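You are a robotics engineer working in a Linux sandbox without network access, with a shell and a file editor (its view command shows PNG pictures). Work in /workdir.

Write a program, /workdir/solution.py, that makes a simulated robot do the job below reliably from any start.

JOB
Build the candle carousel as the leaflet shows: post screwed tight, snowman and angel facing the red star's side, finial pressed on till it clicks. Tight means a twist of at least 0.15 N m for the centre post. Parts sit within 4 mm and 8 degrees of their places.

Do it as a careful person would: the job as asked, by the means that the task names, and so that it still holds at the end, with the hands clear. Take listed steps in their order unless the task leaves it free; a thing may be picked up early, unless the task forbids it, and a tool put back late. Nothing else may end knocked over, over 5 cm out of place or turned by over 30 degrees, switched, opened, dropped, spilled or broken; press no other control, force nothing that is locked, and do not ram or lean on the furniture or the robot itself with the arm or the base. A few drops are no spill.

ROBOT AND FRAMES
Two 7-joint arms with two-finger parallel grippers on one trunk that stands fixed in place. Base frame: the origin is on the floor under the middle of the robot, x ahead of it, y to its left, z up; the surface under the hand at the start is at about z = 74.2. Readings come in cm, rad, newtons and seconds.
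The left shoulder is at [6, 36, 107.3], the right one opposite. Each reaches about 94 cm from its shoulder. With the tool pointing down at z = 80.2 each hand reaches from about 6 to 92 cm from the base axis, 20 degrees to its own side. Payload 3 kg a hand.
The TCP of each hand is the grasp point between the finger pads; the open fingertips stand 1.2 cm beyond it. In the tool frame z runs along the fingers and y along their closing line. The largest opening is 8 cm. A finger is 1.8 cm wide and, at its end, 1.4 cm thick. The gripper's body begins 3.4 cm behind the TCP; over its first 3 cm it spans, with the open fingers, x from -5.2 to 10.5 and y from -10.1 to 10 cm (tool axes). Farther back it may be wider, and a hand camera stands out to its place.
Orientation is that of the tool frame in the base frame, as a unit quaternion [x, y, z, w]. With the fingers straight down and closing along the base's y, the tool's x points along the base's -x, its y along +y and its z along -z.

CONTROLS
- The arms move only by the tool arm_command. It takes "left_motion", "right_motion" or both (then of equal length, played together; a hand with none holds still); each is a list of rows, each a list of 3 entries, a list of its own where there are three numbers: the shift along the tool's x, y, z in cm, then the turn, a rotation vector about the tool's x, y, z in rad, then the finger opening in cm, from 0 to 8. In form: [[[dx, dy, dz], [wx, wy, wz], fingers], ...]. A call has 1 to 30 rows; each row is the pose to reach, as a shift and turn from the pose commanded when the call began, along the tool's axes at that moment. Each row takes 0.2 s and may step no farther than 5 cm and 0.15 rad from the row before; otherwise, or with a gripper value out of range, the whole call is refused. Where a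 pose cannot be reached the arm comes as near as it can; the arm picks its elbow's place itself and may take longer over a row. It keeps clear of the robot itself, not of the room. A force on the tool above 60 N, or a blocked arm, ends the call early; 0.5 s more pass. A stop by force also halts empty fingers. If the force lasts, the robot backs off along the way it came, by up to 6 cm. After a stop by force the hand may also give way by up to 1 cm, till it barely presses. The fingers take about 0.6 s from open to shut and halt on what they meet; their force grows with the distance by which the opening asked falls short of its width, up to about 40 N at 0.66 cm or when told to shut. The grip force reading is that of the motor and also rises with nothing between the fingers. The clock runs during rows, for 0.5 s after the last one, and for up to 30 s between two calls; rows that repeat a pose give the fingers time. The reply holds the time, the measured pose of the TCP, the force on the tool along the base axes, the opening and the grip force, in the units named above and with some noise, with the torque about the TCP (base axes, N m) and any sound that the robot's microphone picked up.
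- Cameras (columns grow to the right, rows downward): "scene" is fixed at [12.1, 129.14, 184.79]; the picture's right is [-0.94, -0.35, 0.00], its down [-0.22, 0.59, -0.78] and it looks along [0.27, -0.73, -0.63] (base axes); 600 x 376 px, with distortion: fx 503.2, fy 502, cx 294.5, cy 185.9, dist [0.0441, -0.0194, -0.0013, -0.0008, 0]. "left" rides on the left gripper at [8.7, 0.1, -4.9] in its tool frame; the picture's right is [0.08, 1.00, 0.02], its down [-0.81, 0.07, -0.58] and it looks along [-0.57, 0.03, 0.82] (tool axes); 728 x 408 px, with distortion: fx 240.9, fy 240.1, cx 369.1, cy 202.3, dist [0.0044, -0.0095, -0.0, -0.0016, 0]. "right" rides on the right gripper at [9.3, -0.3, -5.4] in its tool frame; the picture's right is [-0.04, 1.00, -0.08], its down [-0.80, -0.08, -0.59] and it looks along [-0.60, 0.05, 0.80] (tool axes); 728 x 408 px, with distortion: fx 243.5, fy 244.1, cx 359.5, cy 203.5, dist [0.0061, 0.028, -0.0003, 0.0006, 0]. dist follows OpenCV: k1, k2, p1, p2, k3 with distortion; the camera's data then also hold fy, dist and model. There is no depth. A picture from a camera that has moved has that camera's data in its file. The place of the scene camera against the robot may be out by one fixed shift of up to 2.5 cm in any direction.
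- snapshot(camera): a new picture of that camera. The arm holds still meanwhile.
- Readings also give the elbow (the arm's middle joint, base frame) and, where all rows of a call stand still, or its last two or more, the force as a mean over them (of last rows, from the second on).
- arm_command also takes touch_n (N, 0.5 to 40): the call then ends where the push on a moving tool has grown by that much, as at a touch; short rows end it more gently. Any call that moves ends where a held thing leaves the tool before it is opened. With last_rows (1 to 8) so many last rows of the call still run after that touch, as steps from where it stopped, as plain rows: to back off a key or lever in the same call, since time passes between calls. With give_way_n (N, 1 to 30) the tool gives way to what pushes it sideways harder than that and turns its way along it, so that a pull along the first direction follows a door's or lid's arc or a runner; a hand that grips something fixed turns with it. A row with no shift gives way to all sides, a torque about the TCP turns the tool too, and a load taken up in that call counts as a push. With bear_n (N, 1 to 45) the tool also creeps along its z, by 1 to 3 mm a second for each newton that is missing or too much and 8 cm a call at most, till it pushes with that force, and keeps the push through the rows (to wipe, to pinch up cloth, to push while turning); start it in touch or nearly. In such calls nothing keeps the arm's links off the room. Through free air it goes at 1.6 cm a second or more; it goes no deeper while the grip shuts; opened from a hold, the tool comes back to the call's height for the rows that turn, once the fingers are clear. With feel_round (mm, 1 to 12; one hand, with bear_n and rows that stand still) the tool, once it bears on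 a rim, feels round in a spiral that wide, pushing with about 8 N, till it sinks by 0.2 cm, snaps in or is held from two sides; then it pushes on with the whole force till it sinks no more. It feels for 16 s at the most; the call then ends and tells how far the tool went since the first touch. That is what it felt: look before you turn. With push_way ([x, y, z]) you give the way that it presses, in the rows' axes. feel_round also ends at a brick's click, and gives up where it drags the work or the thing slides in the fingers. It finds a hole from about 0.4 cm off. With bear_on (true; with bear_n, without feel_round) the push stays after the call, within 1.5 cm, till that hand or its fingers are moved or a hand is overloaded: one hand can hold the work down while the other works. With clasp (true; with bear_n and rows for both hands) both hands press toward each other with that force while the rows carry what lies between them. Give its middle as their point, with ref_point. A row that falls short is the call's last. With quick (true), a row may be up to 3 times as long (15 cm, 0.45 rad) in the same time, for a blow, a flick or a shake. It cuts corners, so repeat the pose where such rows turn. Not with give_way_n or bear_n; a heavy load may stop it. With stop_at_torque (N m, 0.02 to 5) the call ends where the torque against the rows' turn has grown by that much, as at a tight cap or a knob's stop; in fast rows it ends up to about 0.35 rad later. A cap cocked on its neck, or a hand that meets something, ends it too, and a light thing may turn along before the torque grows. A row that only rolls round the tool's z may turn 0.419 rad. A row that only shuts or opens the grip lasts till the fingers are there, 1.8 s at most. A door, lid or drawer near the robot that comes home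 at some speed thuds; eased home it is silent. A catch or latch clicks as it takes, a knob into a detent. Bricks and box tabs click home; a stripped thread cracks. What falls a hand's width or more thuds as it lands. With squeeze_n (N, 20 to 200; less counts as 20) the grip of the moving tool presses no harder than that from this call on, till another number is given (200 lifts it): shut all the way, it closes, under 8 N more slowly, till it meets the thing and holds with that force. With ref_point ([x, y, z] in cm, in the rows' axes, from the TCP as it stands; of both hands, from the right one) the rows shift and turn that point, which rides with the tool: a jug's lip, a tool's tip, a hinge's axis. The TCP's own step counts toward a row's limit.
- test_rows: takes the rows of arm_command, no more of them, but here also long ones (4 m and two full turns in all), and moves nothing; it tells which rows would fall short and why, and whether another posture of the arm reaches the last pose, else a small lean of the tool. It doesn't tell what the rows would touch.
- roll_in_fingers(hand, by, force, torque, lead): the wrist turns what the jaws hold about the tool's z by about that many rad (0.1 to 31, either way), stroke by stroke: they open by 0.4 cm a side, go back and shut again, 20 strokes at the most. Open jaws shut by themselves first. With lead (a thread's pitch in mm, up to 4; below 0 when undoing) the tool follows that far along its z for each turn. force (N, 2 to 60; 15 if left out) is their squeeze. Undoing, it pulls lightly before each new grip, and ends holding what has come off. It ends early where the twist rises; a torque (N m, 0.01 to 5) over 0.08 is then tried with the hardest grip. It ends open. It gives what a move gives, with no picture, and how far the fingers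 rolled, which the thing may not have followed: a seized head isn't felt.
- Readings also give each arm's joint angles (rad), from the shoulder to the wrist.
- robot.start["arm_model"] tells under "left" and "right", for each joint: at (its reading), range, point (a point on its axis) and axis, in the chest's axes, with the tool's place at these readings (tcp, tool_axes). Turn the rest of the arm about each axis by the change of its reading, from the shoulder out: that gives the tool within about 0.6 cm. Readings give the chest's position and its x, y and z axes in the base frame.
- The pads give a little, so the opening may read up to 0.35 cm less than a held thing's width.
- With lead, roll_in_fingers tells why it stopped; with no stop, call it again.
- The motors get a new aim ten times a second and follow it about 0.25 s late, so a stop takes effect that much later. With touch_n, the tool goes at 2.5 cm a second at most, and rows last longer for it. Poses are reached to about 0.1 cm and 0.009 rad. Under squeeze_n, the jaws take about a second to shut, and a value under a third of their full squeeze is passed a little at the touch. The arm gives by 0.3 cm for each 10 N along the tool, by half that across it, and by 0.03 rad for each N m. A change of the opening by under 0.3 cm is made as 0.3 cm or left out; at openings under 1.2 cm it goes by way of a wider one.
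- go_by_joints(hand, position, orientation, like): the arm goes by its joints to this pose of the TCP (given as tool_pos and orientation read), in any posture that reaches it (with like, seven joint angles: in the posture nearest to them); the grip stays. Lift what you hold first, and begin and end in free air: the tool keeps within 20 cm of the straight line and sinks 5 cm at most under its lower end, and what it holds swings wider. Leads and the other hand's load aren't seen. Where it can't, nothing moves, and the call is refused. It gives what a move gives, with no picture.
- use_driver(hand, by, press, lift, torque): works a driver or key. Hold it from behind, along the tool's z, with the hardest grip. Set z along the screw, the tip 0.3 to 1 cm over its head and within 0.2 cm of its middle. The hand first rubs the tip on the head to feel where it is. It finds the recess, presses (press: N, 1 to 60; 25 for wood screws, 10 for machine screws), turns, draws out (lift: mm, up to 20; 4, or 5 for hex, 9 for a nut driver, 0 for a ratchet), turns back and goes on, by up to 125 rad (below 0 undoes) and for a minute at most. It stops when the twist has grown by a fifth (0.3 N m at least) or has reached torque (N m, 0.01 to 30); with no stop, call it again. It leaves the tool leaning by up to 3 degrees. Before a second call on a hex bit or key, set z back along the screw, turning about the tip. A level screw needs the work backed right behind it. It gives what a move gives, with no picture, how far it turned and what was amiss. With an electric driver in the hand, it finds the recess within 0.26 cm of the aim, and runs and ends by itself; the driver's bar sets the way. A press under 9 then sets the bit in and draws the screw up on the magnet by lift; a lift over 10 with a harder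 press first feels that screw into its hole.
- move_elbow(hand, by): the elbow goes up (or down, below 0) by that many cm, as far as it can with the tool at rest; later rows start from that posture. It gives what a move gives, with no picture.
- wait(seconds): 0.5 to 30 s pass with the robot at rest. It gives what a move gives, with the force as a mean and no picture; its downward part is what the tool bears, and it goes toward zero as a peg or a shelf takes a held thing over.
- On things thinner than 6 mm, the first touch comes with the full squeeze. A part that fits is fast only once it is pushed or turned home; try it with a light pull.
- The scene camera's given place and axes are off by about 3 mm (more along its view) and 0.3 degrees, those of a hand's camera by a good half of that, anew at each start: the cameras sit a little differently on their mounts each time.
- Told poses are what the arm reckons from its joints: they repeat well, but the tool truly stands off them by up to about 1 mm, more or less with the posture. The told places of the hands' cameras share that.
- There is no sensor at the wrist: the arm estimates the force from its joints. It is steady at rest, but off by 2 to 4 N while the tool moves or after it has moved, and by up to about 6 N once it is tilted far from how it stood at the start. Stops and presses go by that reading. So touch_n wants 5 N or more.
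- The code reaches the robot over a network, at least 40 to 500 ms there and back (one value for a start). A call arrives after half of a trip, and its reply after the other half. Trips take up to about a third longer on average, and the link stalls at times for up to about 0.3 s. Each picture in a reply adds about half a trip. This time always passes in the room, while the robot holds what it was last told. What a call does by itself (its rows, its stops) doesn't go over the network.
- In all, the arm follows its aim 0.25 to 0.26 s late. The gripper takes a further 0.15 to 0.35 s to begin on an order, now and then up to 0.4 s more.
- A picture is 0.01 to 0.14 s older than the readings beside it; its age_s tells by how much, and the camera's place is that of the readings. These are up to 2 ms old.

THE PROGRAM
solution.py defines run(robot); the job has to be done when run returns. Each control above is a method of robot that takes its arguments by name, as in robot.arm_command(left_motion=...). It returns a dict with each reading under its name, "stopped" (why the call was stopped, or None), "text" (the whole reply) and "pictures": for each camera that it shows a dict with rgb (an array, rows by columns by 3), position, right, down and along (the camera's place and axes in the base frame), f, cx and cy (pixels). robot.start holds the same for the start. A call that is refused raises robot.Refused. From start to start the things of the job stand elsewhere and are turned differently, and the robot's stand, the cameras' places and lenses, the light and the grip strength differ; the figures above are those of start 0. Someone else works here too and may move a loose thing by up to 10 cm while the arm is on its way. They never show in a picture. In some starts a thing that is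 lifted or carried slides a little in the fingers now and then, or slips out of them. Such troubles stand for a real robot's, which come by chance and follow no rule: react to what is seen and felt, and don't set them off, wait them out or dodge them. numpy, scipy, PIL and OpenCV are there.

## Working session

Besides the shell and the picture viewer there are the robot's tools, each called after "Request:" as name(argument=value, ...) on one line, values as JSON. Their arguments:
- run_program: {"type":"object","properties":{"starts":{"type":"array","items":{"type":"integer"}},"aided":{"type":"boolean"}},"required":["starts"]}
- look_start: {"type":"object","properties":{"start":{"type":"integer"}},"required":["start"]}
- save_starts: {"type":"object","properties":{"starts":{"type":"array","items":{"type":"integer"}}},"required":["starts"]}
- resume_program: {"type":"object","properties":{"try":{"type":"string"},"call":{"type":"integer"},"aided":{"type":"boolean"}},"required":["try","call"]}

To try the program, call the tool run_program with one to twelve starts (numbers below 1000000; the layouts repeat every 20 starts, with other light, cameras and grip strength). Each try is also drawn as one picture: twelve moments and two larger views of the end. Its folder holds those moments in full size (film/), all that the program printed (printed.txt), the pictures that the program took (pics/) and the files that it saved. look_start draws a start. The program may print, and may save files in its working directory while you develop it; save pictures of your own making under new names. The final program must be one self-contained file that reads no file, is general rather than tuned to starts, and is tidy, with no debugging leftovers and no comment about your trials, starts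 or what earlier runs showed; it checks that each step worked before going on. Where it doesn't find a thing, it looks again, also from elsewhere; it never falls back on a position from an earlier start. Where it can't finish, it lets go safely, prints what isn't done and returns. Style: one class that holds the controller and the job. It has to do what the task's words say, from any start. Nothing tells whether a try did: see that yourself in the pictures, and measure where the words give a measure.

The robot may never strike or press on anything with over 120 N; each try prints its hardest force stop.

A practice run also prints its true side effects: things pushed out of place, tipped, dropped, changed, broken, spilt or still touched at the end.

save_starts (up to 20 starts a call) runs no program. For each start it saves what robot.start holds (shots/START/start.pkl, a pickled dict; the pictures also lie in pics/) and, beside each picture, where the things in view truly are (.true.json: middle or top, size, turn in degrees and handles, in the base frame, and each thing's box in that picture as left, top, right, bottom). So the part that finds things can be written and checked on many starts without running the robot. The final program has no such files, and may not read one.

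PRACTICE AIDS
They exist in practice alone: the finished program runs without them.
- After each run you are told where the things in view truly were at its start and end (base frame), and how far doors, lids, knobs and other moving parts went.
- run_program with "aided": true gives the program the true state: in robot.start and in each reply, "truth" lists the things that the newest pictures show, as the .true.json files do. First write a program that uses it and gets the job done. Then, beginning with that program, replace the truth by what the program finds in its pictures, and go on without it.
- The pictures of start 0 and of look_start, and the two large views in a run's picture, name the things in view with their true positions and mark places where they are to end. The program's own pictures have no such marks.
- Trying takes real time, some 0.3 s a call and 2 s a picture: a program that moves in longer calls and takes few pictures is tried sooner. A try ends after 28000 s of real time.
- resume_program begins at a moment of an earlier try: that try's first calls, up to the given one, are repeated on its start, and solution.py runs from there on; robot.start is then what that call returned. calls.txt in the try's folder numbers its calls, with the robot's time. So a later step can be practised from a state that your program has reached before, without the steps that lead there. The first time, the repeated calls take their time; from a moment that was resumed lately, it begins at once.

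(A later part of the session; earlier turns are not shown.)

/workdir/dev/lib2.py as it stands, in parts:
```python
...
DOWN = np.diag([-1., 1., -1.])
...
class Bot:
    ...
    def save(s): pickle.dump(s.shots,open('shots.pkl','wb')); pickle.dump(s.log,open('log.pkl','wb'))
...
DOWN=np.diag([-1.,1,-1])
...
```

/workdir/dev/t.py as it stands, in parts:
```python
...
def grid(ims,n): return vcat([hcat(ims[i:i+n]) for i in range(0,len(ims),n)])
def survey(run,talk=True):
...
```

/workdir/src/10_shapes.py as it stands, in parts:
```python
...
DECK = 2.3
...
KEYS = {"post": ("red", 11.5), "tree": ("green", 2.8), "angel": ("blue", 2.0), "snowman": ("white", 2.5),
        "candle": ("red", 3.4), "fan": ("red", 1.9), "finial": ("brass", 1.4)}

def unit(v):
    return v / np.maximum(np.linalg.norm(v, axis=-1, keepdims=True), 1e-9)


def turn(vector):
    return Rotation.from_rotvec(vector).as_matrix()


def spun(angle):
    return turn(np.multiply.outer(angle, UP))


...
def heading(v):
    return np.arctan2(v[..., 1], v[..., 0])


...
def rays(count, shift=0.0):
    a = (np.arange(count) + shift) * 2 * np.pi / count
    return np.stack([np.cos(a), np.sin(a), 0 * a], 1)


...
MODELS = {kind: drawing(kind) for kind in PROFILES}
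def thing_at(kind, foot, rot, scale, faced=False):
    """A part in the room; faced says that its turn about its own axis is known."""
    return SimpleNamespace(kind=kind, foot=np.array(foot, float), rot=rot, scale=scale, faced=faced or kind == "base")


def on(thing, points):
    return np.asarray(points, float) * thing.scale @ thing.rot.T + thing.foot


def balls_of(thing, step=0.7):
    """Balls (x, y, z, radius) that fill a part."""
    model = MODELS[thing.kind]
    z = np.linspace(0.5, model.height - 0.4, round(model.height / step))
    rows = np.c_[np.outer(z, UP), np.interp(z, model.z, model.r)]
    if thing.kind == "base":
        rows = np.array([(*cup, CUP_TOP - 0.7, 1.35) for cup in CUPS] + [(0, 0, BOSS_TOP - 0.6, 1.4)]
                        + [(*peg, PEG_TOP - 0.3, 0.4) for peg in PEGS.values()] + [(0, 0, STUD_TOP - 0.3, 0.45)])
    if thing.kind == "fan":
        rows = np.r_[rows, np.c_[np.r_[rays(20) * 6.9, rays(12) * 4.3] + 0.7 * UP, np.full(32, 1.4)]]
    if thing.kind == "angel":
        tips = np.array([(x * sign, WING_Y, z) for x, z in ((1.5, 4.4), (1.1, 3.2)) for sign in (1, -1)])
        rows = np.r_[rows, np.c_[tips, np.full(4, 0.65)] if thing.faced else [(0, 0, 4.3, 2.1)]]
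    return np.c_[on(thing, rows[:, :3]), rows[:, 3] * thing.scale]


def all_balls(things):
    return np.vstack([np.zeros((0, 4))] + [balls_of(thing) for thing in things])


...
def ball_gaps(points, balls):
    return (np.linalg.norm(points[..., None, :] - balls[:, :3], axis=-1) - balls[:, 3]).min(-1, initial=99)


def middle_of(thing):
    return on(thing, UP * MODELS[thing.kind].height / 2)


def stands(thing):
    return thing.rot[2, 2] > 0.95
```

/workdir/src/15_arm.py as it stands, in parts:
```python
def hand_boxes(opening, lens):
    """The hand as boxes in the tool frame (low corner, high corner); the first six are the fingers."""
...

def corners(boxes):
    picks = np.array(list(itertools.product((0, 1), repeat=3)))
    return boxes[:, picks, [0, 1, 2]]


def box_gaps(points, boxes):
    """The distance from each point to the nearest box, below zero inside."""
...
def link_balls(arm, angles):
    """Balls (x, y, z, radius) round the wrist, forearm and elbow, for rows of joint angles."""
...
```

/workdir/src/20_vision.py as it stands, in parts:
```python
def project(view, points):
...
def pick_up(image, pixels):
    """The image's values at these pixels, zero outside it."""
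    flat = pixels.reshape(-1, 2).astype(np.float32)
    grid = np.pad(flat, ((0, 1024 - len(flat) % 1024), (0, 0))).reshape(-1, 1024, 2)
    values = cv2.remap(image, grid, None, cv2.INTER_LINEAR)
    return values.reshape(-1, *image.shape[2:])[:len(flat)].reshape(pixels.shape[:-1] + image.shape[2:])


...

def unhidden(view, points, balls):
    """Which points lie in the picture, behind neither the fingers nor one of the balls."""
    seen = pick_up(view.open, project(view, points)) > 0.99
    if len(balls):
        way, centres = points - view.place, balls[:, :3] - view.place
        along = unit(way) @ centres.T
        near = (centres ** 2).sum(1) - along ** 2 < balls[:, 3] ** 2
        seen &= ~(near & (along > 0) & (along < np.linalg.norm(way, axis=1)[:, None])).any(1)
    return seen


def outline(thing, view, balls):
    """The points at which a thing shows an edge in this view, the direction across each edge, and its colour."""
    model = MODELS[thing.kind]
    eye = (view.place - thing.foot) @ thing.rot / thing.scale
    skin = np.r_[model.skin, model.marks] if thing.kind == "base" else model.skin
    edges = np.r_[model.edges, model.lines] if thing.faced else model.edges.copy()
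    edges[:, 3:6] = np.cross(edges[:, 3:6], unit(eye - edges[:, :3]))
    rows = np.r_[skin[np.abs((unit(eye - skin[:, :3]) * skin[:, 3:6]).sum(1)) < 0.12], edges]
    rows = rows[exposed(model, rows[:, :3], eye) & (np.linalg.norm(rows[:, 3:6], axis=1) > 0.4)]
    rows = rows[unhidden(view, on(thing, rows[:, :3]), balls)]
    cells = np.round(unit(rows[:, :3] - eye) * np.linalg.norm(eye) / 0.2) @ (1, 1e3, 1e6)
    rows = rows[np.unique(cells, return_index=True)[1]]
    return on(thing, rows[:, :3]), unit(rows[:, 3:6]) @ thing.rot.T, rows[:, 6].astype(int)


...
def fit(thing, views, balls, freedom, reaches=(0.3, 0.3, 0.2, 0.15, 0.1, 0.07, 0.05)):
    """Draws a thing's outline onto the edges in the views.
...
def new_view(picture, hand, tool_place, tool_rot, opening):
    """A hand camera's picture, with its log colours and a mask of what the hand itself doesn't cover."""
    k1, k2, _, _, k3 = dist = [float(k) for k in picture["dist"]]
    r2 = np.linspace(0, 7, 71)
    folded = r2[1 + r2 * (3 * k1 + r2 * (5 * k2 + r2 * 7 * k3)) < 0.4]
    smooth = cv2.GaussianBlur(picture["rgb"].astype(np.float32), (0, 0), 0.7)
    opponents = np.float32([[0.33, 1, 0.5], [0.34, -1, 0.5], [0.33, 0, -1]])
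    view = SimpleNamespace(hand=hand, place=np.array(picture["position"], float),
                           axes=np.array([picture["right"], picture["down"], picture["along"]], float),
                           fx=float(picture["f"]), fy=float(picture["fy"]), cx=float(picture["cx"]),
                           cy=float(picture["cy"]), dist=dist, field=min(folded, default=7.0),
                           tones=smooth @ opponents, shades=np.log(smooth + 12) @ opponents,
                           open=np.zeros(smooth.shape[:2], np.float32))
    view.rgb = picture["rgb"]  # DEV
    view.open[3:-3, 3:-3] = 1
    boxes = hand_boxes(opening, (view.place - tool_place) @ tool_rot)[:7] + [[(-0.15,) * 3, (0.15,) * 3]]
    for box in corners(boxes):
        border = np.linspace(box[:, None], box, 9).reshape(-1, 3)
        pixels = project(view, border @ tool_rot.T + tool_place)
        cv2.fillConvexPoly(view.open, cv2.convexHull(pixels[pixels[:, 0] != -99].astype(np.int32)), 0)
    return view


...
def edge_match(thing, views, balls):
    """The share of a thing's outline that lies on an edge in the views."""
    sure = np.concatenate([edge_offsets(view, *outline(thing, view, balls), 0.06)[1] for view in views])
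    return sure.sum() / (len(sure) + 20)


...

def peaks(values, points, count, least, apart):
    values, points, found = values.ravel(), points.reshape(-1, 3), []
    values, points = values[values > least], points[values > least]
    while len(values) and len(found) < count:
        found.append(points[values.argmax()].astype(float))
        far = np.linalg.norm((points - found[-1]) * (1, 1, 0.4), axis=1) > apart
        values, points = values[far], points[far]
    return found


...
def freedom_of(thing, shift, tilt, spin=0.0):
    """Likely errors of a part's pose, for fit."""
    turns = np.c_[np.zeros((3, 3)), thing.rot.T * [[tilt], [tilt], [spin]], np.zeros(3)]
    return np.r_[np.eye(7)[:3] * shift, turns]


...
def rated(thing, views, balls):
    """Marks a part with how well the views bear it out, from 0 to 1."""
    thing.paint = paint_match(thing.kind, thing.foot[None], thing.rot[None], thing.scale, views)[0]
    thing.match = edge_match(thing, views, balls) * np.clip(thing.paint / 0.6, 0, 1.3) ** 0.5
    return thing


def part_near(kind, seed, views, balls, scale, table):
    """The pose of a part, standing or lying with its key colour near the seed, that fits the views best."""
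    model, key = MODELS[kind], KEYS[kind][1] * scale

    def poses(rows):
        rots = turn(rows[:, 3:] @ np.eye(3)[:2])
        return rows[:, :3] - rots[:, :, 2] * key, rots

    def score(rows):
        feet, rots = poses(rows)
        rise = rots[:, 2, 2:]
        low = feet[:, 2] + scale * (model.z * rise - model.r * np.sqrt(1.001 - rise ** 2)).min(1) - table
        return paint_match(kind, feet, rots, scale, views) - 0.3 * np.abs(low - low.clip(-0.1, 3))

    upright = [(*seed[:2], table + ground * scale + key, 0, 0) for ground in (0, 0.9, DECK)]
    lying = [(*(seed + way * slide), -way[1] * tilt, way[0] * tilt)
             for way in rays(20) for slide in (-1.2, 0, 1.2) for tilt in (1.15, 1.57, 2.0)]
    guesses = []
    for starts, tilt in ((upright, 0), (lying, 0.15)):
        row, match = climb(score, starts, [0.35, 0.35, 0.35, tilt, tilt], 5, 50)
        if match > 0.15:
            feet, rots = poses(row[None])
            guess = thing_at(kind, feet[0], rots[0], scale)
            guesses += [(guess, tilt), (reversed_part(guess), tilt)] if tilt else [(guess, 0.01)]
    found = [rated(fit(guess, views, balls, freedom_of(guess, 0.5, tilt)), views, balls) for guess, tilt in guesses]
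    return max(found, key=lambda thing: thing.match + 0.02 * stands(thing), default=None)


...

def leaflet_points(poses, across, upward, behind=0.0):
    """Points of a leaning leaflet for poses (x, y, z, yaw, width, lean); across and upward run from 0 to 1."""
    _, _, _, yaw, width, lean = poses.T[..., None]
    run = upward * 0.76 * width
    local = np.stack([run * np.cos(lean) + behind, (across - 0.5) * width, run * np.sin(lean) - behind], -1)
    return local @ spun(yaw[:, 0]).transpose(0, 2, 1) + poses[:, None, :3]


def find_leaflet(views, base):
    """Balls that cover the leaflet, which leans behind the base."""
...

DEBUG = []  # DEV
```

```bash
cd /workdir && for r in 004 005 007; do echo "== $r"; sed -n '/^def run/,$p' runs/${r}_start15/solution.py; cut -c1-260 runs/${r}_start15/printed.txt | head -34; done
```

```text
== 004
def run(robot):
    b=Bot(robot); h='left'
    T={t['name']:t for t in robot.start['truth']}
    base=T['carousel base']; zt,top=base['foot_top_z']; c=np.array(base['centre'])
    b.move('right',[40,-45,108],ori(0))
    b.move(h,[c[0],c[1],103],ori(0),3)
    b.move(h,[c[0],c[1],top+3],ori(0),3); b.snap(h)
    b.move(h,[c[0],c[1],top+0.45],ori(0),3,step=0.5); b.rep('at',h)
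    b.still(h,0); b.rep('grip',h,['base'])
    b.move(h,[c[0],c[1],top+3.5],ori(0),0,step=0.5,hold=4); b.rep('lift',h,['base']); b.snap(h)
    b.move(h,[47,10,top+3.5],ori(0),0,step=2); b.rep('carry',h,['base'])
    b.move(h,[46,8,top+3.5],ori(40),0,step=2); b.rep('turn',h,['base'])
    b.move(h,[46,8,top-0.5],ori(40),0,step=0.3,touch_n=7); b.rep('set',h,['base'])
    b.still(h,4); b.rep('open',h,['base'])
    b.move(h,[46,8,top+10],ori(0),8); b.snap(h); base=b.truth('base'); print(base)
    b.look(h,[46,8,top-1],-60,35,14)
    b.move(h,[46,8,103],ori(0),3)
    post=T['centre post']; c=post['centre']; pt=post['foot_top_z'][1]; L=post['size'][2]
    b.move(h,[c[0],c[1],103],ori(0),3)
    b.move(h,[c[0],c[1],pt-2.5],ori(0),3,step=1)
    b.still(h,0); b.snap(h); b.rep('grip',h,['post'])
    b.move(h,[c[0],c[1],pt+4],ori(0),0,step=1,hold=4); b.rep('lift',h,['post'])
    c=base['centre']
    b.move(h,[c[0],c[1],pt+4],ori(0),0,step=3)
    b.move(h,[c[0],c[1],top+L-2.5+0.5],ori(0),0,step=1);b.snap(h); b.rep('over',h,['post','base'])
    b.move(h,[c[0],c[1],top+L-2.5-2],ori(0),0,step=0.15,touch_n=6); b.rep('touch',h,['post','base'])
    for k in range(5):
        b.last=robot.roll_in_fingers(hand=h,by=6.3,force=20,lead=1.5,torque=0.2); b.rep('roll',h,['post','base']); print(b.last['stopped'])
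    b.move(h,[c[0],c[1],106],ori(0),4); b.snap(h)
    b.save()
at 8.0 [70.58, 15.12, 78.29] [2.4, 1.0, 1.5] [-0.19, -0.01, -0.14] 3.04 0.1 [] []
grip 9.4 [70.61, 15.11, 78.29] [1.7, 1.3, 0.1] [-0.18, -0.02, -0.16] 0.74 39.9 [] []
      carousel base [70.6, 15.1, 75.8] -95.0 0 [73.8, 77.8]
lift 12.3 [70.61, 15.12, 81.3] [0.3, 2.7, -8.9] [-0.43, -0.23, -0.07] 0.74 40.6 [] []
      carousel base [70.6, 15.1, 78.8] -94.0 0 [76.6, 80.9]
carry 16.0 [46.93, 10.08, 81.25] [4.9, 0.8, -5.9] [-0.09, 0.36, -0.01] 0.74 40.2 [] []
      carousel base [46.9, 10.1, 78.7] -95.0 1 [76.6, 80.9]
turn 18.0 [46.04, 8.02, 81.27] [2.9, 4.8, -8.1] [-0.43, 0.21, 0.04] 0.74 39.8 [] []
      carousel base [46.0, 8.0, 78.7] -56.0 0 [76.7, 80.8]
STOP stopped in row 12 (left hand): the force on the tool changed by as much as was asked; the commanded pose now lies on the row's line, as far along as the tool got
set 21.1 [45.97, 8.06, 78.55] [2.0, 2.4, -6.0] [-0.33, 0.04, 0.12] 0.74 40.0 ["stopped in row 12 (left hand): the force on the tool changed by as much as was asked; the commanded pose now lies on the row's line, as far along as the tool got"] ['stopped in row 
      carousel base [45.9, 8.0, 75.8] -56.0 0 [73.8, 77.8]
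open 22.4 [45.99, 8.04, 78.56] [1.7, 2.5, -0.3] [-0.39, 0.05, 0.03] 4.03 0.1 [] []
      carousel base [45.9, 8.0, 75.8] -56.0 0 [73.8, 77.8]
{'name': 'carousel base', 'centre': [45.9, 8.0, 75.8], 'size': [20.7, 20.7, 4.0], 'yaw': -56.0, 'tilt': 0, 'foot_top_z': [73.8, 77.8]}
grip 38.2 [57.35, 31.62, 91.73] [2.3, 1.3, 0.6] [-0.15, 0.04, 0.0] 0.5 40.0 [] []
      centre post [57.4, 31.6, 84.5] 57.0 0 [74.7, 94.3]
lift 41.5 [57.38, 31.52, 98.3] [2.2, 1.4, -2.7] [-0.29, 0.06, -0.1] 0.5 40.0 [] []
      centre post [57.4, 31.4, 91.1] 57.0 0 [81.3, 100.9]
over 45.3 [45.93, 8.01, 95.44] [1.0, 1.6, -0.4] [-0.33, 0.1, 0.01] 0.5 40.1 [] []
      carousel base [45.9, 8.0, 75.8] -56.0 0 [73.8, 77.8]
      centre post [46.0, 8.0, 88.2] 57.0 0 [78.4, 98.0]
STOP stopped in row 9 (left hand): the force on the tool changed by as much as was asked; the commanded pose now lies on the row's line, as far along as the tool got
touch 48.2 [45.86, 8.09, 94.45] [1.5, 1.5, -0.7] [-0.28, 0.01, -0.09] 0.5 40.2 ["stopped in row 9 (left hand): the force on the tool changed by as much as was asked; the commanded pose now lies on the row's line, as far along as the tool got"] ['stopped in row
      carousel base [45.9, 8.1, 75.8] -56.0 0 [73.8, 77.8]
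      centre post [45.9, 8.1, 87.2] 56.0 0 [77.4, 97.0]
roll 67.6 [45.99, 8.12, 94.16] [2.1, -0.6, 0.2] [-0.1, -0.03, -0.23] 1.21 0.1 ['fingers rolled: 6.301', 'strokes: 3'] ['fingers rolled', 'strokes']
      carousel base [45.9, 8.1, 75.8] -58.0 0 [73.8, 77.8]
      centre post [45.9, 8.1, 87.0] 57.0 0 [77.2, 96.8]
None
roll 95.0 [45.92, 8.42, 94.04] [2.7, 0.6, -1.1] [-0.34, 0.07, -0.21] 1.21 0.1 ['fingers rolled: 6.301', 'strokes: 3'] ['fingers rolled', 'strokes']
      carousel base [45.9, 8.4, 75.8] -60.0 0 [73.8, 77.8]
      centre post [45.9, 8.4, 86.8] 60.0 0 [77.0, 96.6]
None
== 005
def run(robot):
    st=robot.wait(seconds=0.5); robot.start.update(st) if 'left_tool_pos' not in robot.start else None
    b=Bot(robot); h='left'
    b.snap(h); c=np.array(b.truth('post')['centre']); zt=73.8
    g=np.array([c[0],c[1],zt+11.0])
    yaw=-20; tilt=60
    R=ori(yaw,tilt)
    b.move(h,g-R[:,2]*12+[0,0,12],R,5)
    b.move(h,g-R[:,2]*7,R,5); b.snap(h)
    b.move(h,g,R,5,step=1); print(b.last['left_joint angles'])
    b.still(h,5,3); b.rep('free',h,['post','base'])
    for k in range(6):
        yaw-=4; b.move(h,g,ori(yaw,tilt),5,rstep=0.03,hold=3); b.rep('air',h)
    yaw=-20; b.move(h,g,ori(yaw,tilt),5,hold=3); b.rep('air',h)
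    b.still(h,0,squeeze_n=20); b.rep('grip',h,['post','base'])
    def line(tag):
        L=b.last; T={t['name']:t for t in L['truth']}
        print(tag,yaw,L[h+'_contact_force'],L[h+'_wrist_torque'],L[h+'_grasp_force'],T['centre post']['yaw'],T['carousel base']['yaw'],T['centre post']['yaw']-T['carousel base']['yaw'],[l for l in L['text'].split('\n') if not l.startswith(('left','right','chest','t:'))])
    for k in range(8):
        yaw-=5; b.move(h,g,ori(yaw,tilt),0,rstep=0.03,hold=3); line('turn')
    g2=g-[0,0,0.35]
    b.move(h,g2,ori(yaw,tilt),0,hold=3); line('press')
    def turn(deg,**kw):
        P,R=b.pose(h); w=R.T@[0,0,np.radians(deg)]; n=int(abs(deg)/1.7)+1
        rows=[[[0,0,0],(w*k/n).tolist(),0] for k in range(1,n+1)]
        b.last=robot.arm_command(left_motion=rows+[rows[-1]]*3,**kw)
    for k in range(5):
        yaw-=5; turn(-5); line('turn p')
    b.still(h,0,squeeze_n=200); line('hard')
    for k in range(3):
        yaw-=5; turn(-5); line('turn h')
    P,R=b.pose(h); b.last=robot.arm_command(left_motion=[[(R.T@[0,0,-0.4]).tolist(),[0,0,0],0]]*3); line('press')
    for k in range(6):
        yaw-=5; turn(-5); line('turn h')
    b.still(h,5); line('open')
    b.save()
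SHORT [40.103 10.673 88.3  ] [ 36.16  12.15 102.41]
SHORT [45.8  8.6 84.8] [ 36.15  12.16 102.42]
[-1.998, 0.735, 2.588, 2.983, -2.138, 0.578, 2.068]
free 193.7 [36.15, 12.16, 102.42] [2.5, 0.6, 1.2] [-0.35, 0.27, -0.26] 4.99 0.0 [] []
      carousel base [45.8, 8.6, 75.8] -92.0 0 [73.8, 77.8]
      centre post [45.8, 8.6, 86.5] -117.0 0 [76.7, 96.3]
SHORT [45.8  8.6 84.8] [ 36.15  12.16 102.42]
air 194.6 [36.15, 12.16, 102.42] [2.5, 0.6, 1.2] [-0.36, 0.26, -0.27] 4.99 0.1 ["left hand out of reach, approached as far as the arm can: row 1 (row 1: the arm would meet the robot's body; short by 4.1 cm and 0.017 rad)"] []
SHORT [45.8  8.6 84.8] [ 36.15  12.16 102.42]
air 195.6 [36.15, 12.16, 102.42] [2.4, 0.7, 1.2] [-0.36, 0.26, -0.28] 4.99 0.0 ["left hand out of reach, approached as far as the arm can: row 1 (row 1: the arm would meet the robot's body; short by 2.0 cm and 0.017 rad)"] []
SHORT [45.8  8.6 84.8] [ 36.15  12.16 102.42]
air 196.5 [36.15, 12.16, 102.42] [2.5, 0.6, 1.3] [-0.36, 0.27, -0.26] 4.99 0.0 ["left hand out of reach, approached as far as the arm can: row 1 (row 1: the arm would meet the robot's body; short by 1.5 cm and 0.017 rad)"] []
SHORT [45.8  8.6 84.8] [ 36.15  12.16 102.42]
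air 197.4 [36.15, 12.16, 102.42] [2.5, 0.7, 1.3] [-0.36, 0.26, -0.26] 4.99 0.0 ["left hand out of reach, approached as far as the arm can: row 1 (row 1: the arm would meet the robot's body; short by 1.1 cm and 0.017 rad)"] []
SHORT [45.8  8.6 84.8] [ 36.15  12.16 102.42]
air 198.4 [36.15, 12.16, 102.42] [2.5, 0.7, 1.2] [-0.35, 0.25, -0.27] 4.99 0.2 ["left hand out of reach, approached as far as the arm can: row 1 (row 1: the arm would meet the robot's body; short by 0.9 cm and 0.017 rad)"] []
SHORT [45.8  8.6 84.8] [ 36.15  12.16 102.42]
air 199.3 [36.15, 12.16, 102.42] [2.5, 0.6, 1.2] [-0.35, 0.26, -0.26] 4.99 0.1 ["left hand out of reach, approached as far as the arm can: row 1 (row 1: the arm would meet the robot's body; short by 0.7 cm and 0.017 rad)"] []
SHORT [45.8  8.6 84.8] [ 36.15  12.16 102.42]
air 200.3 [36.15, 12.16, 102.42] [2.5, 0.6, 1.2] [-0.35, 0.27, -0.26] 4.99 0.1 ["left hand out of reach, approached as far as the arm can: row 1 (row 1: the arm would meet the robot's body; short by 4.1 cm and 0.0 rad)"] []
grip 203.2 [36.15, 12.16, 102.42] [2.5, 0.7, 1.2] [-0.36, 0.26, -0.27] 0.0 23.5 [] []
      carousel base [45.8, 8.6, 75.8] -92.0 0 [73.8, 77.8]
      centre post [45.8, 8.6, 86.5] -117.0 0 [76.7, 96.3]
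SHORT [45.8  8.6 84.8] [ 36.15  12.16 102.42]
turn -25 [2.4, 0.6, 1.2] [-0.36, 0.26, -0.27] 23.1 -117.0 -92.0 -25.0 []
SHORT [45.8  8.6 84.8] [ 36.15  12.16 102.42]
turn -30 [2.4, 0.6, 1.2] [-0.36, 0.26, -0.26] 22.9 -117.0 -92.0 -25.0 []
SHORT [45.8  8.6 84.8] [ 36.15  12.16 102.42]
turn -35 [2.5, 0.6, 1.2] [-0.36, 0.27, -0.27] 23.0 -117.0 -92.0 -25.0 []
SHORT [45.8  8.6 84.8] [ 36.15  12.16 102.42]
turn -40 [2.5, 0.6, 1.2] [-0.36, 0.27, -0.27] 23.1 -117.0 -92.0 -25.0 []
SHORT [45.8  8.6 84.8] [ 36.15  12.16 102.42]
turn -45 [2.5, 0.6, 1.2] [-0.36, 0.26, -0.27] 23.3 -117.0 -92.0 -25.0 []
SHORT [45.8  8.6 84.8] [ 36.15  12.16 102.42]
== 007
def run(robot):
    print('arm_model' in robot.start)
    b=Bot(robot); h='left'
    b.snap(h); c=np.array(b.truth('post')['centre']); zt=73.8
    g=np.array([c[0],c[1],zt+10.0])
    yaw=-90; tilt=70
    R=ori(yaw,tilt)
    b.goj(h,g-R[:,2]*12+[0,0,18],R)
    b.move(h,g-R[:,2]*7,R,5); b.snap(h)
    b.move(h,g,R,5,step=1); print(b.last['left_joint angles'])
    def line(tag):
        L=b.last; T={t['name']:t for t in L['truth']}
        print(tag,yaw,L[h+'_contact_force'],L[h+'_wrist_torque'],L[h+'_grasp_force'],T['centre post']['yaw'],T['carousel base']['yaw'],(T['centre post']['yaw']-T['carousel base']['yaw']+180)%360-180,[l for l in L['text'].split('\n') if not l.startswith(('left_','right_','chest','t:','left j'))])
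    def turn(deg,grip=0,**kw):
        P,R=b.pose(h); w=R.T@[0,0,np.radians(deg)]; n=int(abs(deg)/1.7)+1
        rows=[[[0,0,0],(w*k/n).tolist(),grip] for k in range(1,n+1)]
        b.last=robot.arm_command(left_motion=rows+[rows[-1]]*3,**kw)
    for k in range(5):
        yaw-=5; turn(-5,5); line('air')
    yaw=-90; turn(25,5); line('air')
    b.still(h,0,squeeze_n=20); line('grip')
    for k in range(6):
        yaw-=5; turn(-5); line('turn')
    P,R=b.pose(h); b.last=robot.arm_command(left_motion=[[(R.T@[0,0,-0.25]).tolist(),[0,0,0],0]]*3); line('press')
    for k in range(4):
        yaw-=5; turn(-5); line('turn p')
    b.still(h,0,squeeze_n=200); line('hard')
    for k in range(3):
        yaw-=5; turn(-5); line('turn h')
    P,R=b.pose(h); b.last=robot.arm_command(left_motion=[[(R.T@[0,0,-0.35]).tolist(),[0,0,0],0]]*3); line('press')
    for k in range(7):
        yaw-=5; turn(-5); line('turn h')
    b.still(h,5); line('open')
    b.save()
True
goj dt 6.9 dq 3.09 err 0.003 [-0.05  0.    0.01] None []
[0.145, 0.394, 0.14, 2.456, 1.717, 1.091, -2.84]
air -95 [0.4, 0.0, 5.6] [0.4, 0.16, -0.06] 0.1 -117.0 -93.0 -24.0 []
air -100 [-1.2, 1.7, 6.1] [0.45, 0.19, 0.3] 0.0 -118.0 -93.0 -25.0 []
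air -105 [0.3, 0.3, 2.8] [0.33, 0.05, 0.07] 0.1 -118.0 -93.0 -25.0 []
air -110 [-0.1, 1.1, 5.9] [0.45, 0.09, 0.16] 0.1 -119.0 -94.0 -25.0 []
air -115 [-0.4, 1.6, 4.6] [0.48, -0.01, 0.16] 0.0 -119.0 -94.0 -25.0 []
air -90 [2.4, 0.7, 3.1] [-0.02, 0.17, -0.22] 0.1 -118.0 -93.0 -25.0 []
grip -90 [1.4, 0.5, 4.8] [0.05, 0.2, -0.12] 19.1 -119.0 -94.0 -25.0 []
turn -95 [-0.5, 0.1, 7.6] [0.32, 0.18, -0.21] 18.3 -123.0 -96.0 -27.0 []
turn -100 [0.4, 0.6, 2.7] [0.18, 0.08, 0.13] 19.0 -128.0 -101.0 -27.0 []
turn -105 [-1.7, 1.1, 1.5] [0.32, 0.02, 0.29] 18.3 -133.0 -106.0 -27.0 []
turn -110 [-2.1, 0.3, 2.2] [0.43, 0.08, 0.37] 18.7 -138.0 -110.0 -28.0 []
turn -115 [-0.2, -1.3, 1.9] [0.52, 0.2, 0.26] 18.9 -143.0 -115.0 -28.0 []
turn -120 [0.7, -0.1, 2.8] [0.49, 0.07, 0.24] 18.5 -148.0 -120.0 -28.0 []
press -120 [-1.3, 0.8, 12.7] [0.59, 0.11, 0.24] 18.3 -148.0 -120.0 -28.0 []
turn p -125 [-1.5, -1.2, 10.8] [0.38, -0.02, 0.43] 19.1 -152.0 -122.0 -30.0 []
turn p -130 [-3.7, -1.0, 8.4] [0.43, -0.03, 0.13] 18.4 -157.0 -123.0 -34.0 []
turn p -135 [-1.7, -1.3, 9.0] [0.31, -0.24, 0.05] 18.9 -161.0 -125.0 -36.0 []
turn p -140 [-2.9, -2.0, 10.7] [0.57, -0.54, 0.12] 19.7 -165.0 -127.0 -38.0 []
hard -140 [-3.3, -1.9, 11.1] [0.53, -0.68, 0.29] 39.9 -165.0 -127.0 -38.0 []
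turn h -145 [0.0, 1.0, 12.0] [0.68, -0.51, 0.28] 40.5 -170.0 -132.0 -38.0 []
turn h -150 [-1.4, -0.5, 11.0] [0.62, -0.51, 0.36] 39.5 -174.0 -136.0 -38.0 []
turn h -155 [0.5, 0.0, 9.9] [0.66, -0.36, 0.36] 40.6 -180.0 -141.0 -39.0 []
press -155 [-1.7, 2.7, 20.1] [0.71, -0.37, 0.37] 39.9 -180.0 -141.0 -39.0 []
turn h -160 [0.6, 0.9, 18.3] [0.42, -0.57, 0.07] 40.3 175.0 -144.0 -41.0 []
turn h -165 [-3.4, 1.0, 18.8] [0.55, -0.6, 0.23] 39.6 171.0 -146.0 -43.0 []
turn h -170 [-1.7, 1.5, 19.1] [0.63, -0.65, 0.66] 40.0 169.0 -148.0 -43.0 []
turn h -175 [0.0, 3.3, 18.1] [0.62, -0.42, 0.45] 39.5 165.0 -152.0 -43.0 []
turn h -180 [-1.1, 5.0, 18.5] [0.43, -0.54, 0.48] 40.3 163.0 -154.0 -43.0 []
turn h -185 [1.6, 3.4, 17.9] [0.22, -0.43, 0.38] 40.1 160.0 -157.0 -43.0 []
turn h -190 [0.6, 1.9, 17.1] [0.32, -0.6, 0.54] 40.3 157.0 -161.0 -42.0 []
open -190 [-1.1, -0.4, -0.7] [-0.09, -0.13, 0.06] 0.0 157.0 -161.0 -42.0 []
```

```bash
cd /workdir && cat > /tmp/b.py <<'E'
exec(open('/workdir/dev/t.py').read())
ims=[]
for st in (20,22,25,28,33,37):
    V,b,T=survey(f'011_start{st}',False)
    L=find_leaflet(V,b)[:,:3].reshape(14,17,3)+[-.9,0,.9]
    o=L[-1,-1]; ex=L[-1,0]-o; ey=L[0,-1]-o
    g=o+np.linspace(-.03,1.03,600)[None,:,None]*ex+np.linspace(-.03,1.03,440)[:,None,None]*ey
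    v=max(V,key=lambda v:pick_up(v.open,project(v,g)).mean()**3*np.abs(np.linalg.det(project(v,g[[0,-1],[-1,0]])-project(v,g[0,0]))))
    ims.append(cv2.remap(v.rgb,project(v,g),None,cv2.INTER_CUBIC))
save('/tmp/a.png',grid(ims,3))
E
python /tmp/b.py
```

```text
(no output)
```

View /tmp/a.png

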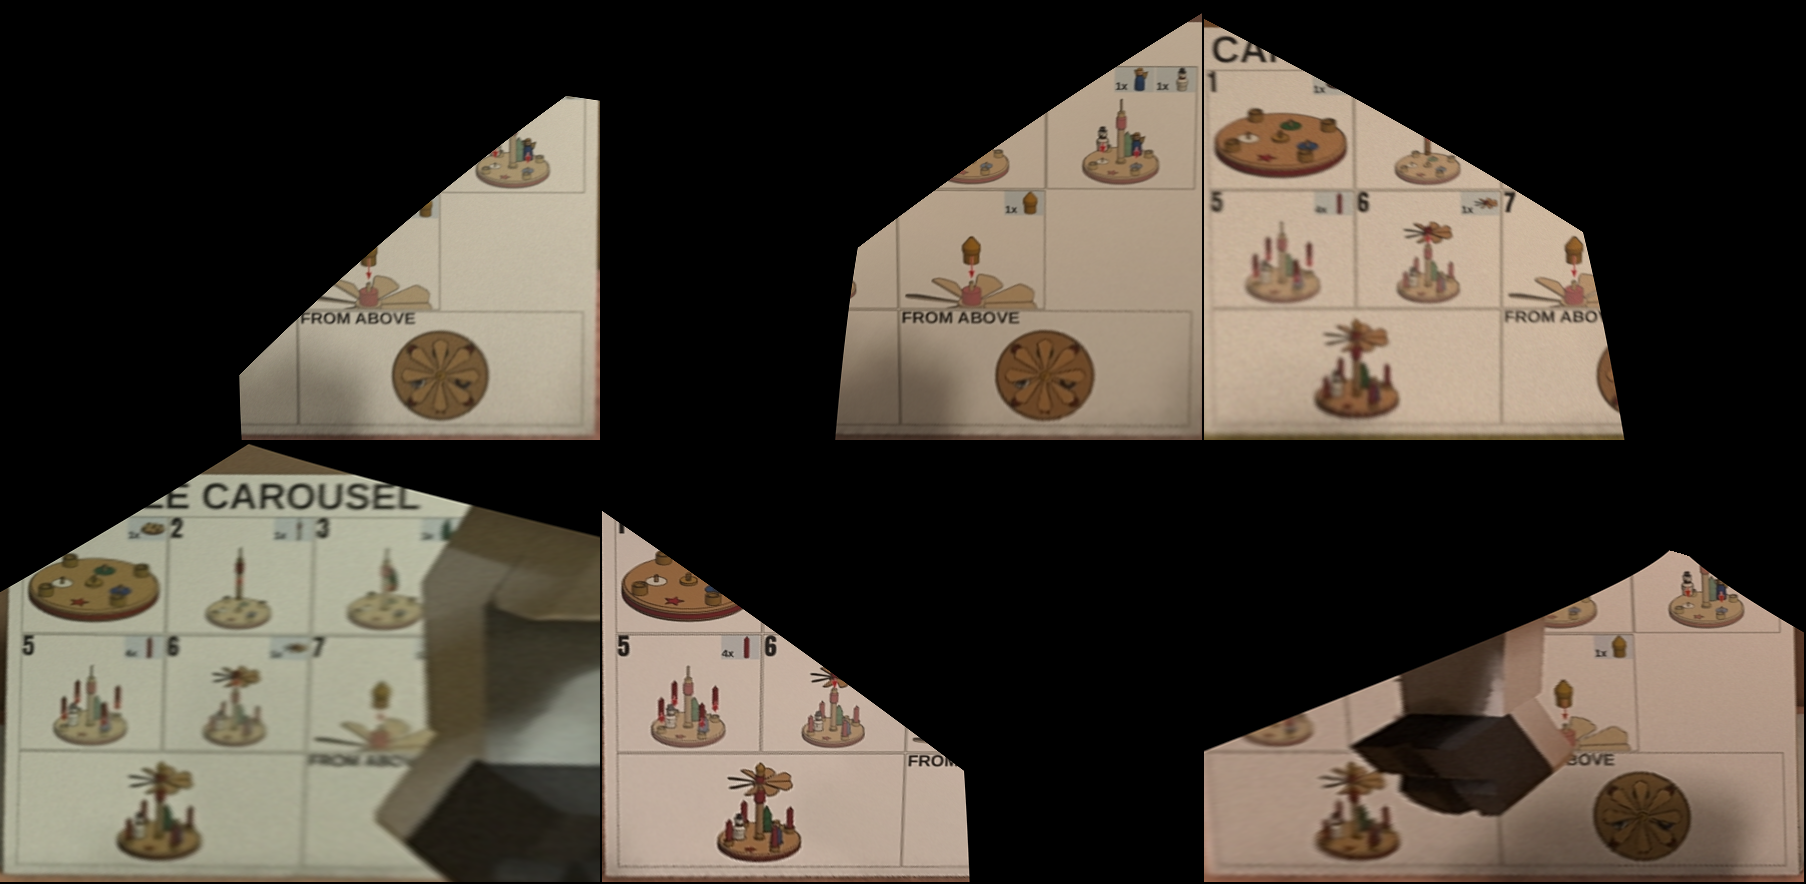

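```bash
cd /workdir && python - <<'E'
s=open('src/10_shapes.py').read()
s=s.replace('''        rows = np.r_[rows, np.c_[np.r_[rays(20) * 6.9, rays(12) * 4.3] + 0.7 * UP, np.full(32, 1.4)]]
''','''        blades = np.vstack([rays(round(5 * r)) * r for r in (7.3, 6.0, 4.6, 3.0)]) + 0.6 * UP
        rows = np.r_[rows, np.c_[blades, np.full(len(blades), 0.95)]]
''')
s=s.replace('''def all_balls(things):''','''def bulk_of(thing):
    """Balls for all that a carried thing may touch with; the base's plate is otherwise part of the ground."""
    plate = np.r_[rays(36) * 8.9, rays(18) * 5.5, rays(6) * 2] + DECK / 2 * UP
    extra = np.c_[on(thing, plate), np.full(len(plate), 1.2 * thing.scale)]
    return np.r_[balls_of(thing), extra[:len(plate) * (thing.kind == "base")]]


def all_balls(things):''')
s+='''

def moved(thing, place, rot):
    return thing_at(thing.kind, rot @ thing.foot + place, rot @ thing.rot, thing.scale, thing.faced)


def levelled(thing):
    """The same pose of a round part, with its y axis level."""
    axis = thing.rot[:, 2]
    rot = spun(heading(axis)) @ turn([0, np.arccos(axis[2].clip(-1, 1)), 0])
    return SimpleNamespace(**{**vars(thing), "rot": rot})


def resting(kind, spot, rot, scale, faced):
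    """A part in this attitude, with its lowest point level with the spot and its middle above it."""
    thing = thing_at(kind, (0, 0, 0), rot, scale, faced)
    lowest = on(thing, np.r_[MODELS[kind].skin, MODELS[kind].edges][:, :3])[:, 2].min()
    return moved(thing, spot - (*middle_of(thing)[:2], lowest), np.eye(3))


def apart(a, b):
    return np.linalg.norm(middle_of(a) - middle_of(b))
'''
open('src/10_shapes.py','w').write(s)

s=open('src/15_arm.py').read()
s=s.replace('''def corners(boxes):
    picks = np.array(list(itertools.product((0, 1), repeat=3)))
    return boxes[:, picks, [0, 1, 2]]
''','''def box_points(boxes, counts=(2, 2, 2)):
    shares = np.array(list(itertools.product(*(np.linspace(0, 1, count) for count in counts))))
    return boxes[:, :1] + (boxes[:, 1:] - boxes[:, :1]) * shares
''')
s+='''

def hand_gaps(places, rots, openings, lens, balls, ground):
    """For rows of tool poses: how far the fingers, and the rest of the hand, keep from the balls and the ground."""
    boxes, half = hand_boxes(0, lens), np.broadcast_to(openings, len(places))[:, None] / 2
    near = (balls[:, :3] > places.min(0) - 24).all(1) & (balls[:, :3] < places.max(0) + 24).all(1)
    local, radii = (balls[near, :3] - places[:, None]) @ rots, balls[near, 3]
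    body = (box_gaps(local, boxes[6:]) - radii).min(1, initial=9)
    local[..., 1] = np.abs(local[..., 1]) - half
    fingers = (box_gaps(local, boxes[:3]) - radii).min(1, initial=9)

    def height(points):
        points = points @ rots.transpose(0, 2, 1) + places[:, None]
        return (points[..., 2] - ground(points)).min(1)

    tips = box_points(boxes[:6], (3, 3, 2)).reshape(-1, 3)
    tips = tips + half[..., None] * np.sign(tips[:, 1:2] + np.repeat([1e-6, -1e-6], len(tips) // 2)[:, None]) * (0, 1, 0)
    return np.minimum(fingers, height(tips)), np.minimum(body, height(box_points(boxes[6:], (2, 6, 2)).reshape(-1, 3)))


def link_gaps(arm, angles, balls, ground):
    """For rows of joint angles: how far the arm keeps from the balls and the ground."""
    gaps = [np.minimum(ball_gaps(link[:, :3], balls), link[:, 2] - ground(link[:, :3])) - link[:, 3]
            for link in link_balls(arm, angles).transpose(1, 0, 2)]
    return np.min(gaps, 0)


# Where a part can be held, as (height, radius); the best place first.
GRIPS = {"base": [(3.6, 0.38)], "post": [(17.0, 0.25), (11.5, 1.3), (7.5, 0.9)], "tree": [(3.9, 1.27), (1.75, 1.6)],
         "angel": [(2.1, 1.28), (1.3, 1.3), (5.3, 0.9)], "snowman": [(2.25, 1.55), (6.2, 0.73), (4.5, 1.05)],
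         "candle": [(4.2, 0.7), (5.4, 0.7), (2.8, 0.7)], "fan": [(2.3, 1.05)], "finial": [(1.75, 1.03)]}
# Where on the pads that place may lie, in the tool frame.
PAD_SPOTS = np.array([(0, 0, 0), (0, 0, 0.65), (0.45, 0, 0.5), (-0.45, 0, 0.5), (0.5, 0, 0.8), (-0.5, 0, 0.8)])
LEANS = np.radians([0] + [sign * lean for lean in (15, 25, 35, 42, 50, 60, 70, 80, 90, 105, 125) for sign in (1, -1)])
SPINS = spun(np.radians(np.arange(0, 360, 15)))


def holds_of(kind, scale, lens):
    """All ways to hold a part, as tool poses in its frame, by place, by lean from its axis and by spin about it."""
    model, part = MODELS[kind], thing_at(kind, (0, 0, 0), np.eye(3), scale, True)
    points = np.r_[model.skin[::3], model.edges, model.marks, model.lines][:, :3] * scale
    if kind == "fan":
        points = np.r_[points, [ball[:3] + ball[3] * UP for ball in balls_of(part) if ball[:2].any()]]
    rots = SPINS @ turn(np.outer(LEANS, (0, -1, 0)))[:, None] @ DOWN
    ways = list(itertools.product(enumerate(GRIPS[kind]), PAD_SPOTS))
    shape, spins = (len(ways), *rots.shape[:2]), slice(None if kind in ("angel", "snowman") else 1)
    holds = SimpleNamespace(rots=rots, places=np.zeros((*shape, 3)), width=np.zeros(shape), opening=np.zeros(shape),
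                            merit=np.zeros(shape))
    for k, ((rank, (height, radius)), spot) in enumerate(ways):
        holds.places[k], holds.width[k] = height * scale * UP - rots @ spot, 2 * radius * scale
        local = (points - holds.places[k, :, spins, None]) @ rots[:, spins]
        boxes = hand_boxes(2 * radius * scale, lens)
        between = (np.abs(local[..., 0]) < 1.25) & (local[..., 2] < 1.3)
        holds.opening[k] = 2 * (np.abs(local[..., 1]) * between).max(-1).clip(radius * scale) + 1.2
        fits = (box_gaps(local, boxes[:6] + [(-0.1, 0, 0), (0.1, 0, 0.1)]).min(-1) > -0.06) & (box_gaps(local, boxes[6:]).min(-1) > 0.3)
        merit = -0.3 * rank - 0.4 * np.linalg.norm(spot) ** 2 - 0.3 * np.abs(LEANS)[:, None]
        holds.merit[k] = np.where(fits, merit, -np.inf)
    return holds
'''
open('src/15_arm.py','w').write(s)

s=open('src/20_vision.py').read()
s=s.replace("for box in corners(boxes):","for box in box_points(boxes):")
old=s[s.index("def unhidden("):s.index("def outline(")]
s=s.replace(old,'''def behind(eye, points, balls):
    way, centres = points - eye, balls[:, :3] - eye
    along = unit(way) @ centres.T
    near = (centres ** 2).sum(1) - along ** 2 < balls[:, 3] ** 2
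    return (near & (along > 0) & (along < np.linalg.norm(way, axis=1)[:, None])).any(1)


def unhidden(view, points, balls):
    """Which points lie in the picture, behind neither the fingers nor one of the balls."""
    seen = pick_up(view.open, project(view, points)) > 0.99
    return seen & ~behind(view.place, points, balls) if len(balls) else seen


''')
s=s.replace("def peaks(values, points, count, least, apart):","def peaks(values, points, count, least, spacing):").replace("axis=1) > apart","axis=1) > spacing")
s=s.replace("def leaflet_points(poses, across, upward, behind=0.0):","def leaflet_points(poses, across, upward, depth=0.0):").replace("np.cos(lean) + behind,","np.cos(lean) + depth,").replace("np.sin(lean) - behind]","np.sin(lean) - depth]")
s=s.replace("""    thing.match = edge_match(thing, views, balls) * np.clip(thing.paint / 0.6, 0, 1.3) ** 0.5
""","""    thing.match = edge_match(thing, views, balls) * np.clip(thing.paint / FULL_PAINT.get(thing.kind, 0.7), 0, 1.2) ** 0.5
""")
s=s.replace("DEBUG = []  # DEV","""def refitted(part, views, balls):
    \"\"\"The best pose for a part near where it is thought to be.\"\"\"
    plain = thing_at(part.kind, part.foot, np.eye(3) if stands(part) else part.rot, part.scale)
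    found = [rated(fit(plain, views, balls, freedom_of(plain, 0.5, tilt)), views, balls) for tilt in (0.001, 0.15)]
    found.append(part_near(part.kind, on(part, KEYS[part.kind][1] * UP), views, balls, part.scale, part.foot[2] - 2))
    return max(filter(None, found), key=lambda thing: thing.match + 0.06 * (thing.rot[2, 2] > 0.9999))


DEBUG = []  # DEV""")
s=s.replace("if tilt else [(guess, 0.01)]","if tilt else [(guess, 0.001)]")
open('src/20_vision.py','w').write(s)
s=open('src/10_shapes.py').read()
s=s.replace('''

def unit(v):''','''# The share of its paint that a picture shows of a part whose colours are hard to tell from the room's.
FULL_PAINT = {"angel": 0.45, "snowman": 0.3}


def unit(v):''',1)
open('src/10_shapes.py','w').write(s)
E
sed -n 44,52p src/10_shapes.py; ls runs/016_start15 runs/016_start15/pics | head -30; python - <<'E'
import pickle
L=pickle.load(open('/workdir/runs/016_start15/log.pkl','rb'))
print(open('/workdir/runs/016_start15/printed.txt').read()[-1500:])
E
```

```text
def turn(vector):
    return Rotation.from_rotvec(vector).as_matrix()


def spun(angle):
    return turn(np.multiply.outer(angle, UP))


runs/016_start15:
calls.txt
film
film.png
log.pkl
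pics
printed.txt
shots.pkl
solution.py

runs/016_start15/pics:
522_left.json
522_left.png
523_right.json
523_right.png
526_left.json
526_left.png
528_left.json
528_left.png
530_left.json
530_left.png
532_left.json
532_left.png
534_left.json
534_left.png
      brass finial [45.4, 8.7, 96.9] -92.0 0 [95.2, 98.7]
t: 1038.2
left_tool_pos: [45.25, 8.05, 96.97]
left_orientation: [-0.509, 0.797, 0.173, 0.274]
left_contact_force: [0.9, 9.2, 40.6]
left_mean force: [0.05, 8.11, 40.03]
left_wrist_torque: [-0.07, 0.05, 0.13]
left_gripper_width: 2.01
left_grasp_force: 40.1
left_joint angles: [-0.904, -0.714, 1.653, 2.297, 0.091, 0.981, 1.777]
left_elbow: [-0.58, 14.3, 130.79]
right_tool_pos: [44.9, -39.96, 108.07]
right_orientation: [-0.001, 1.0, 0.0, 0.0]
right_contact_force: [-1.4, 3.2, 0.1]
right_mean force: [-1.41, 3.27, 0.08]
right_wrist_torque: [-0.46, -0.09, 0.22]
right_gripper_width: 3.53
right_grasp_force: 0.0
right_joint angles: [-0.098, -0.487, -0.005, 2.536, -0.002, 1.093, -0.103]
right_elbow: [-1.5, -35.28, 139.08]
left joints allow a turn about the tool's z of: [5.934, -0.873]
chest position: [-0.05, 0.03, 107.31]
chest axes: [[1.0, 0.0, 0.0007], [0.0, 1.0, -0.0002], [-0.0007, 0.0002, 1.0]]
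stops so far: 1, the hardest at 114 N ['stopped', 'text', 't', 'left_tool_pos', 'left_orientation', 'left_contact_force', 'left_mean force', 'left_wrist_torque', 'left_gripper_width', 'left_grasp_force', 'left_joint angles', 'left_elbow', 'right_tool_pos', 'right_orientation', 'right_contact_force', 'right_mean force', 'right_wrist_torque', 'right_gripper_width', 'right_grasp_force', 'right_joint angles', 'right_elbow', "left joints allow a turn about the tool's z of", 'chest position', 'chest axes', 'stops so far', 'truth', 'pictures']
```

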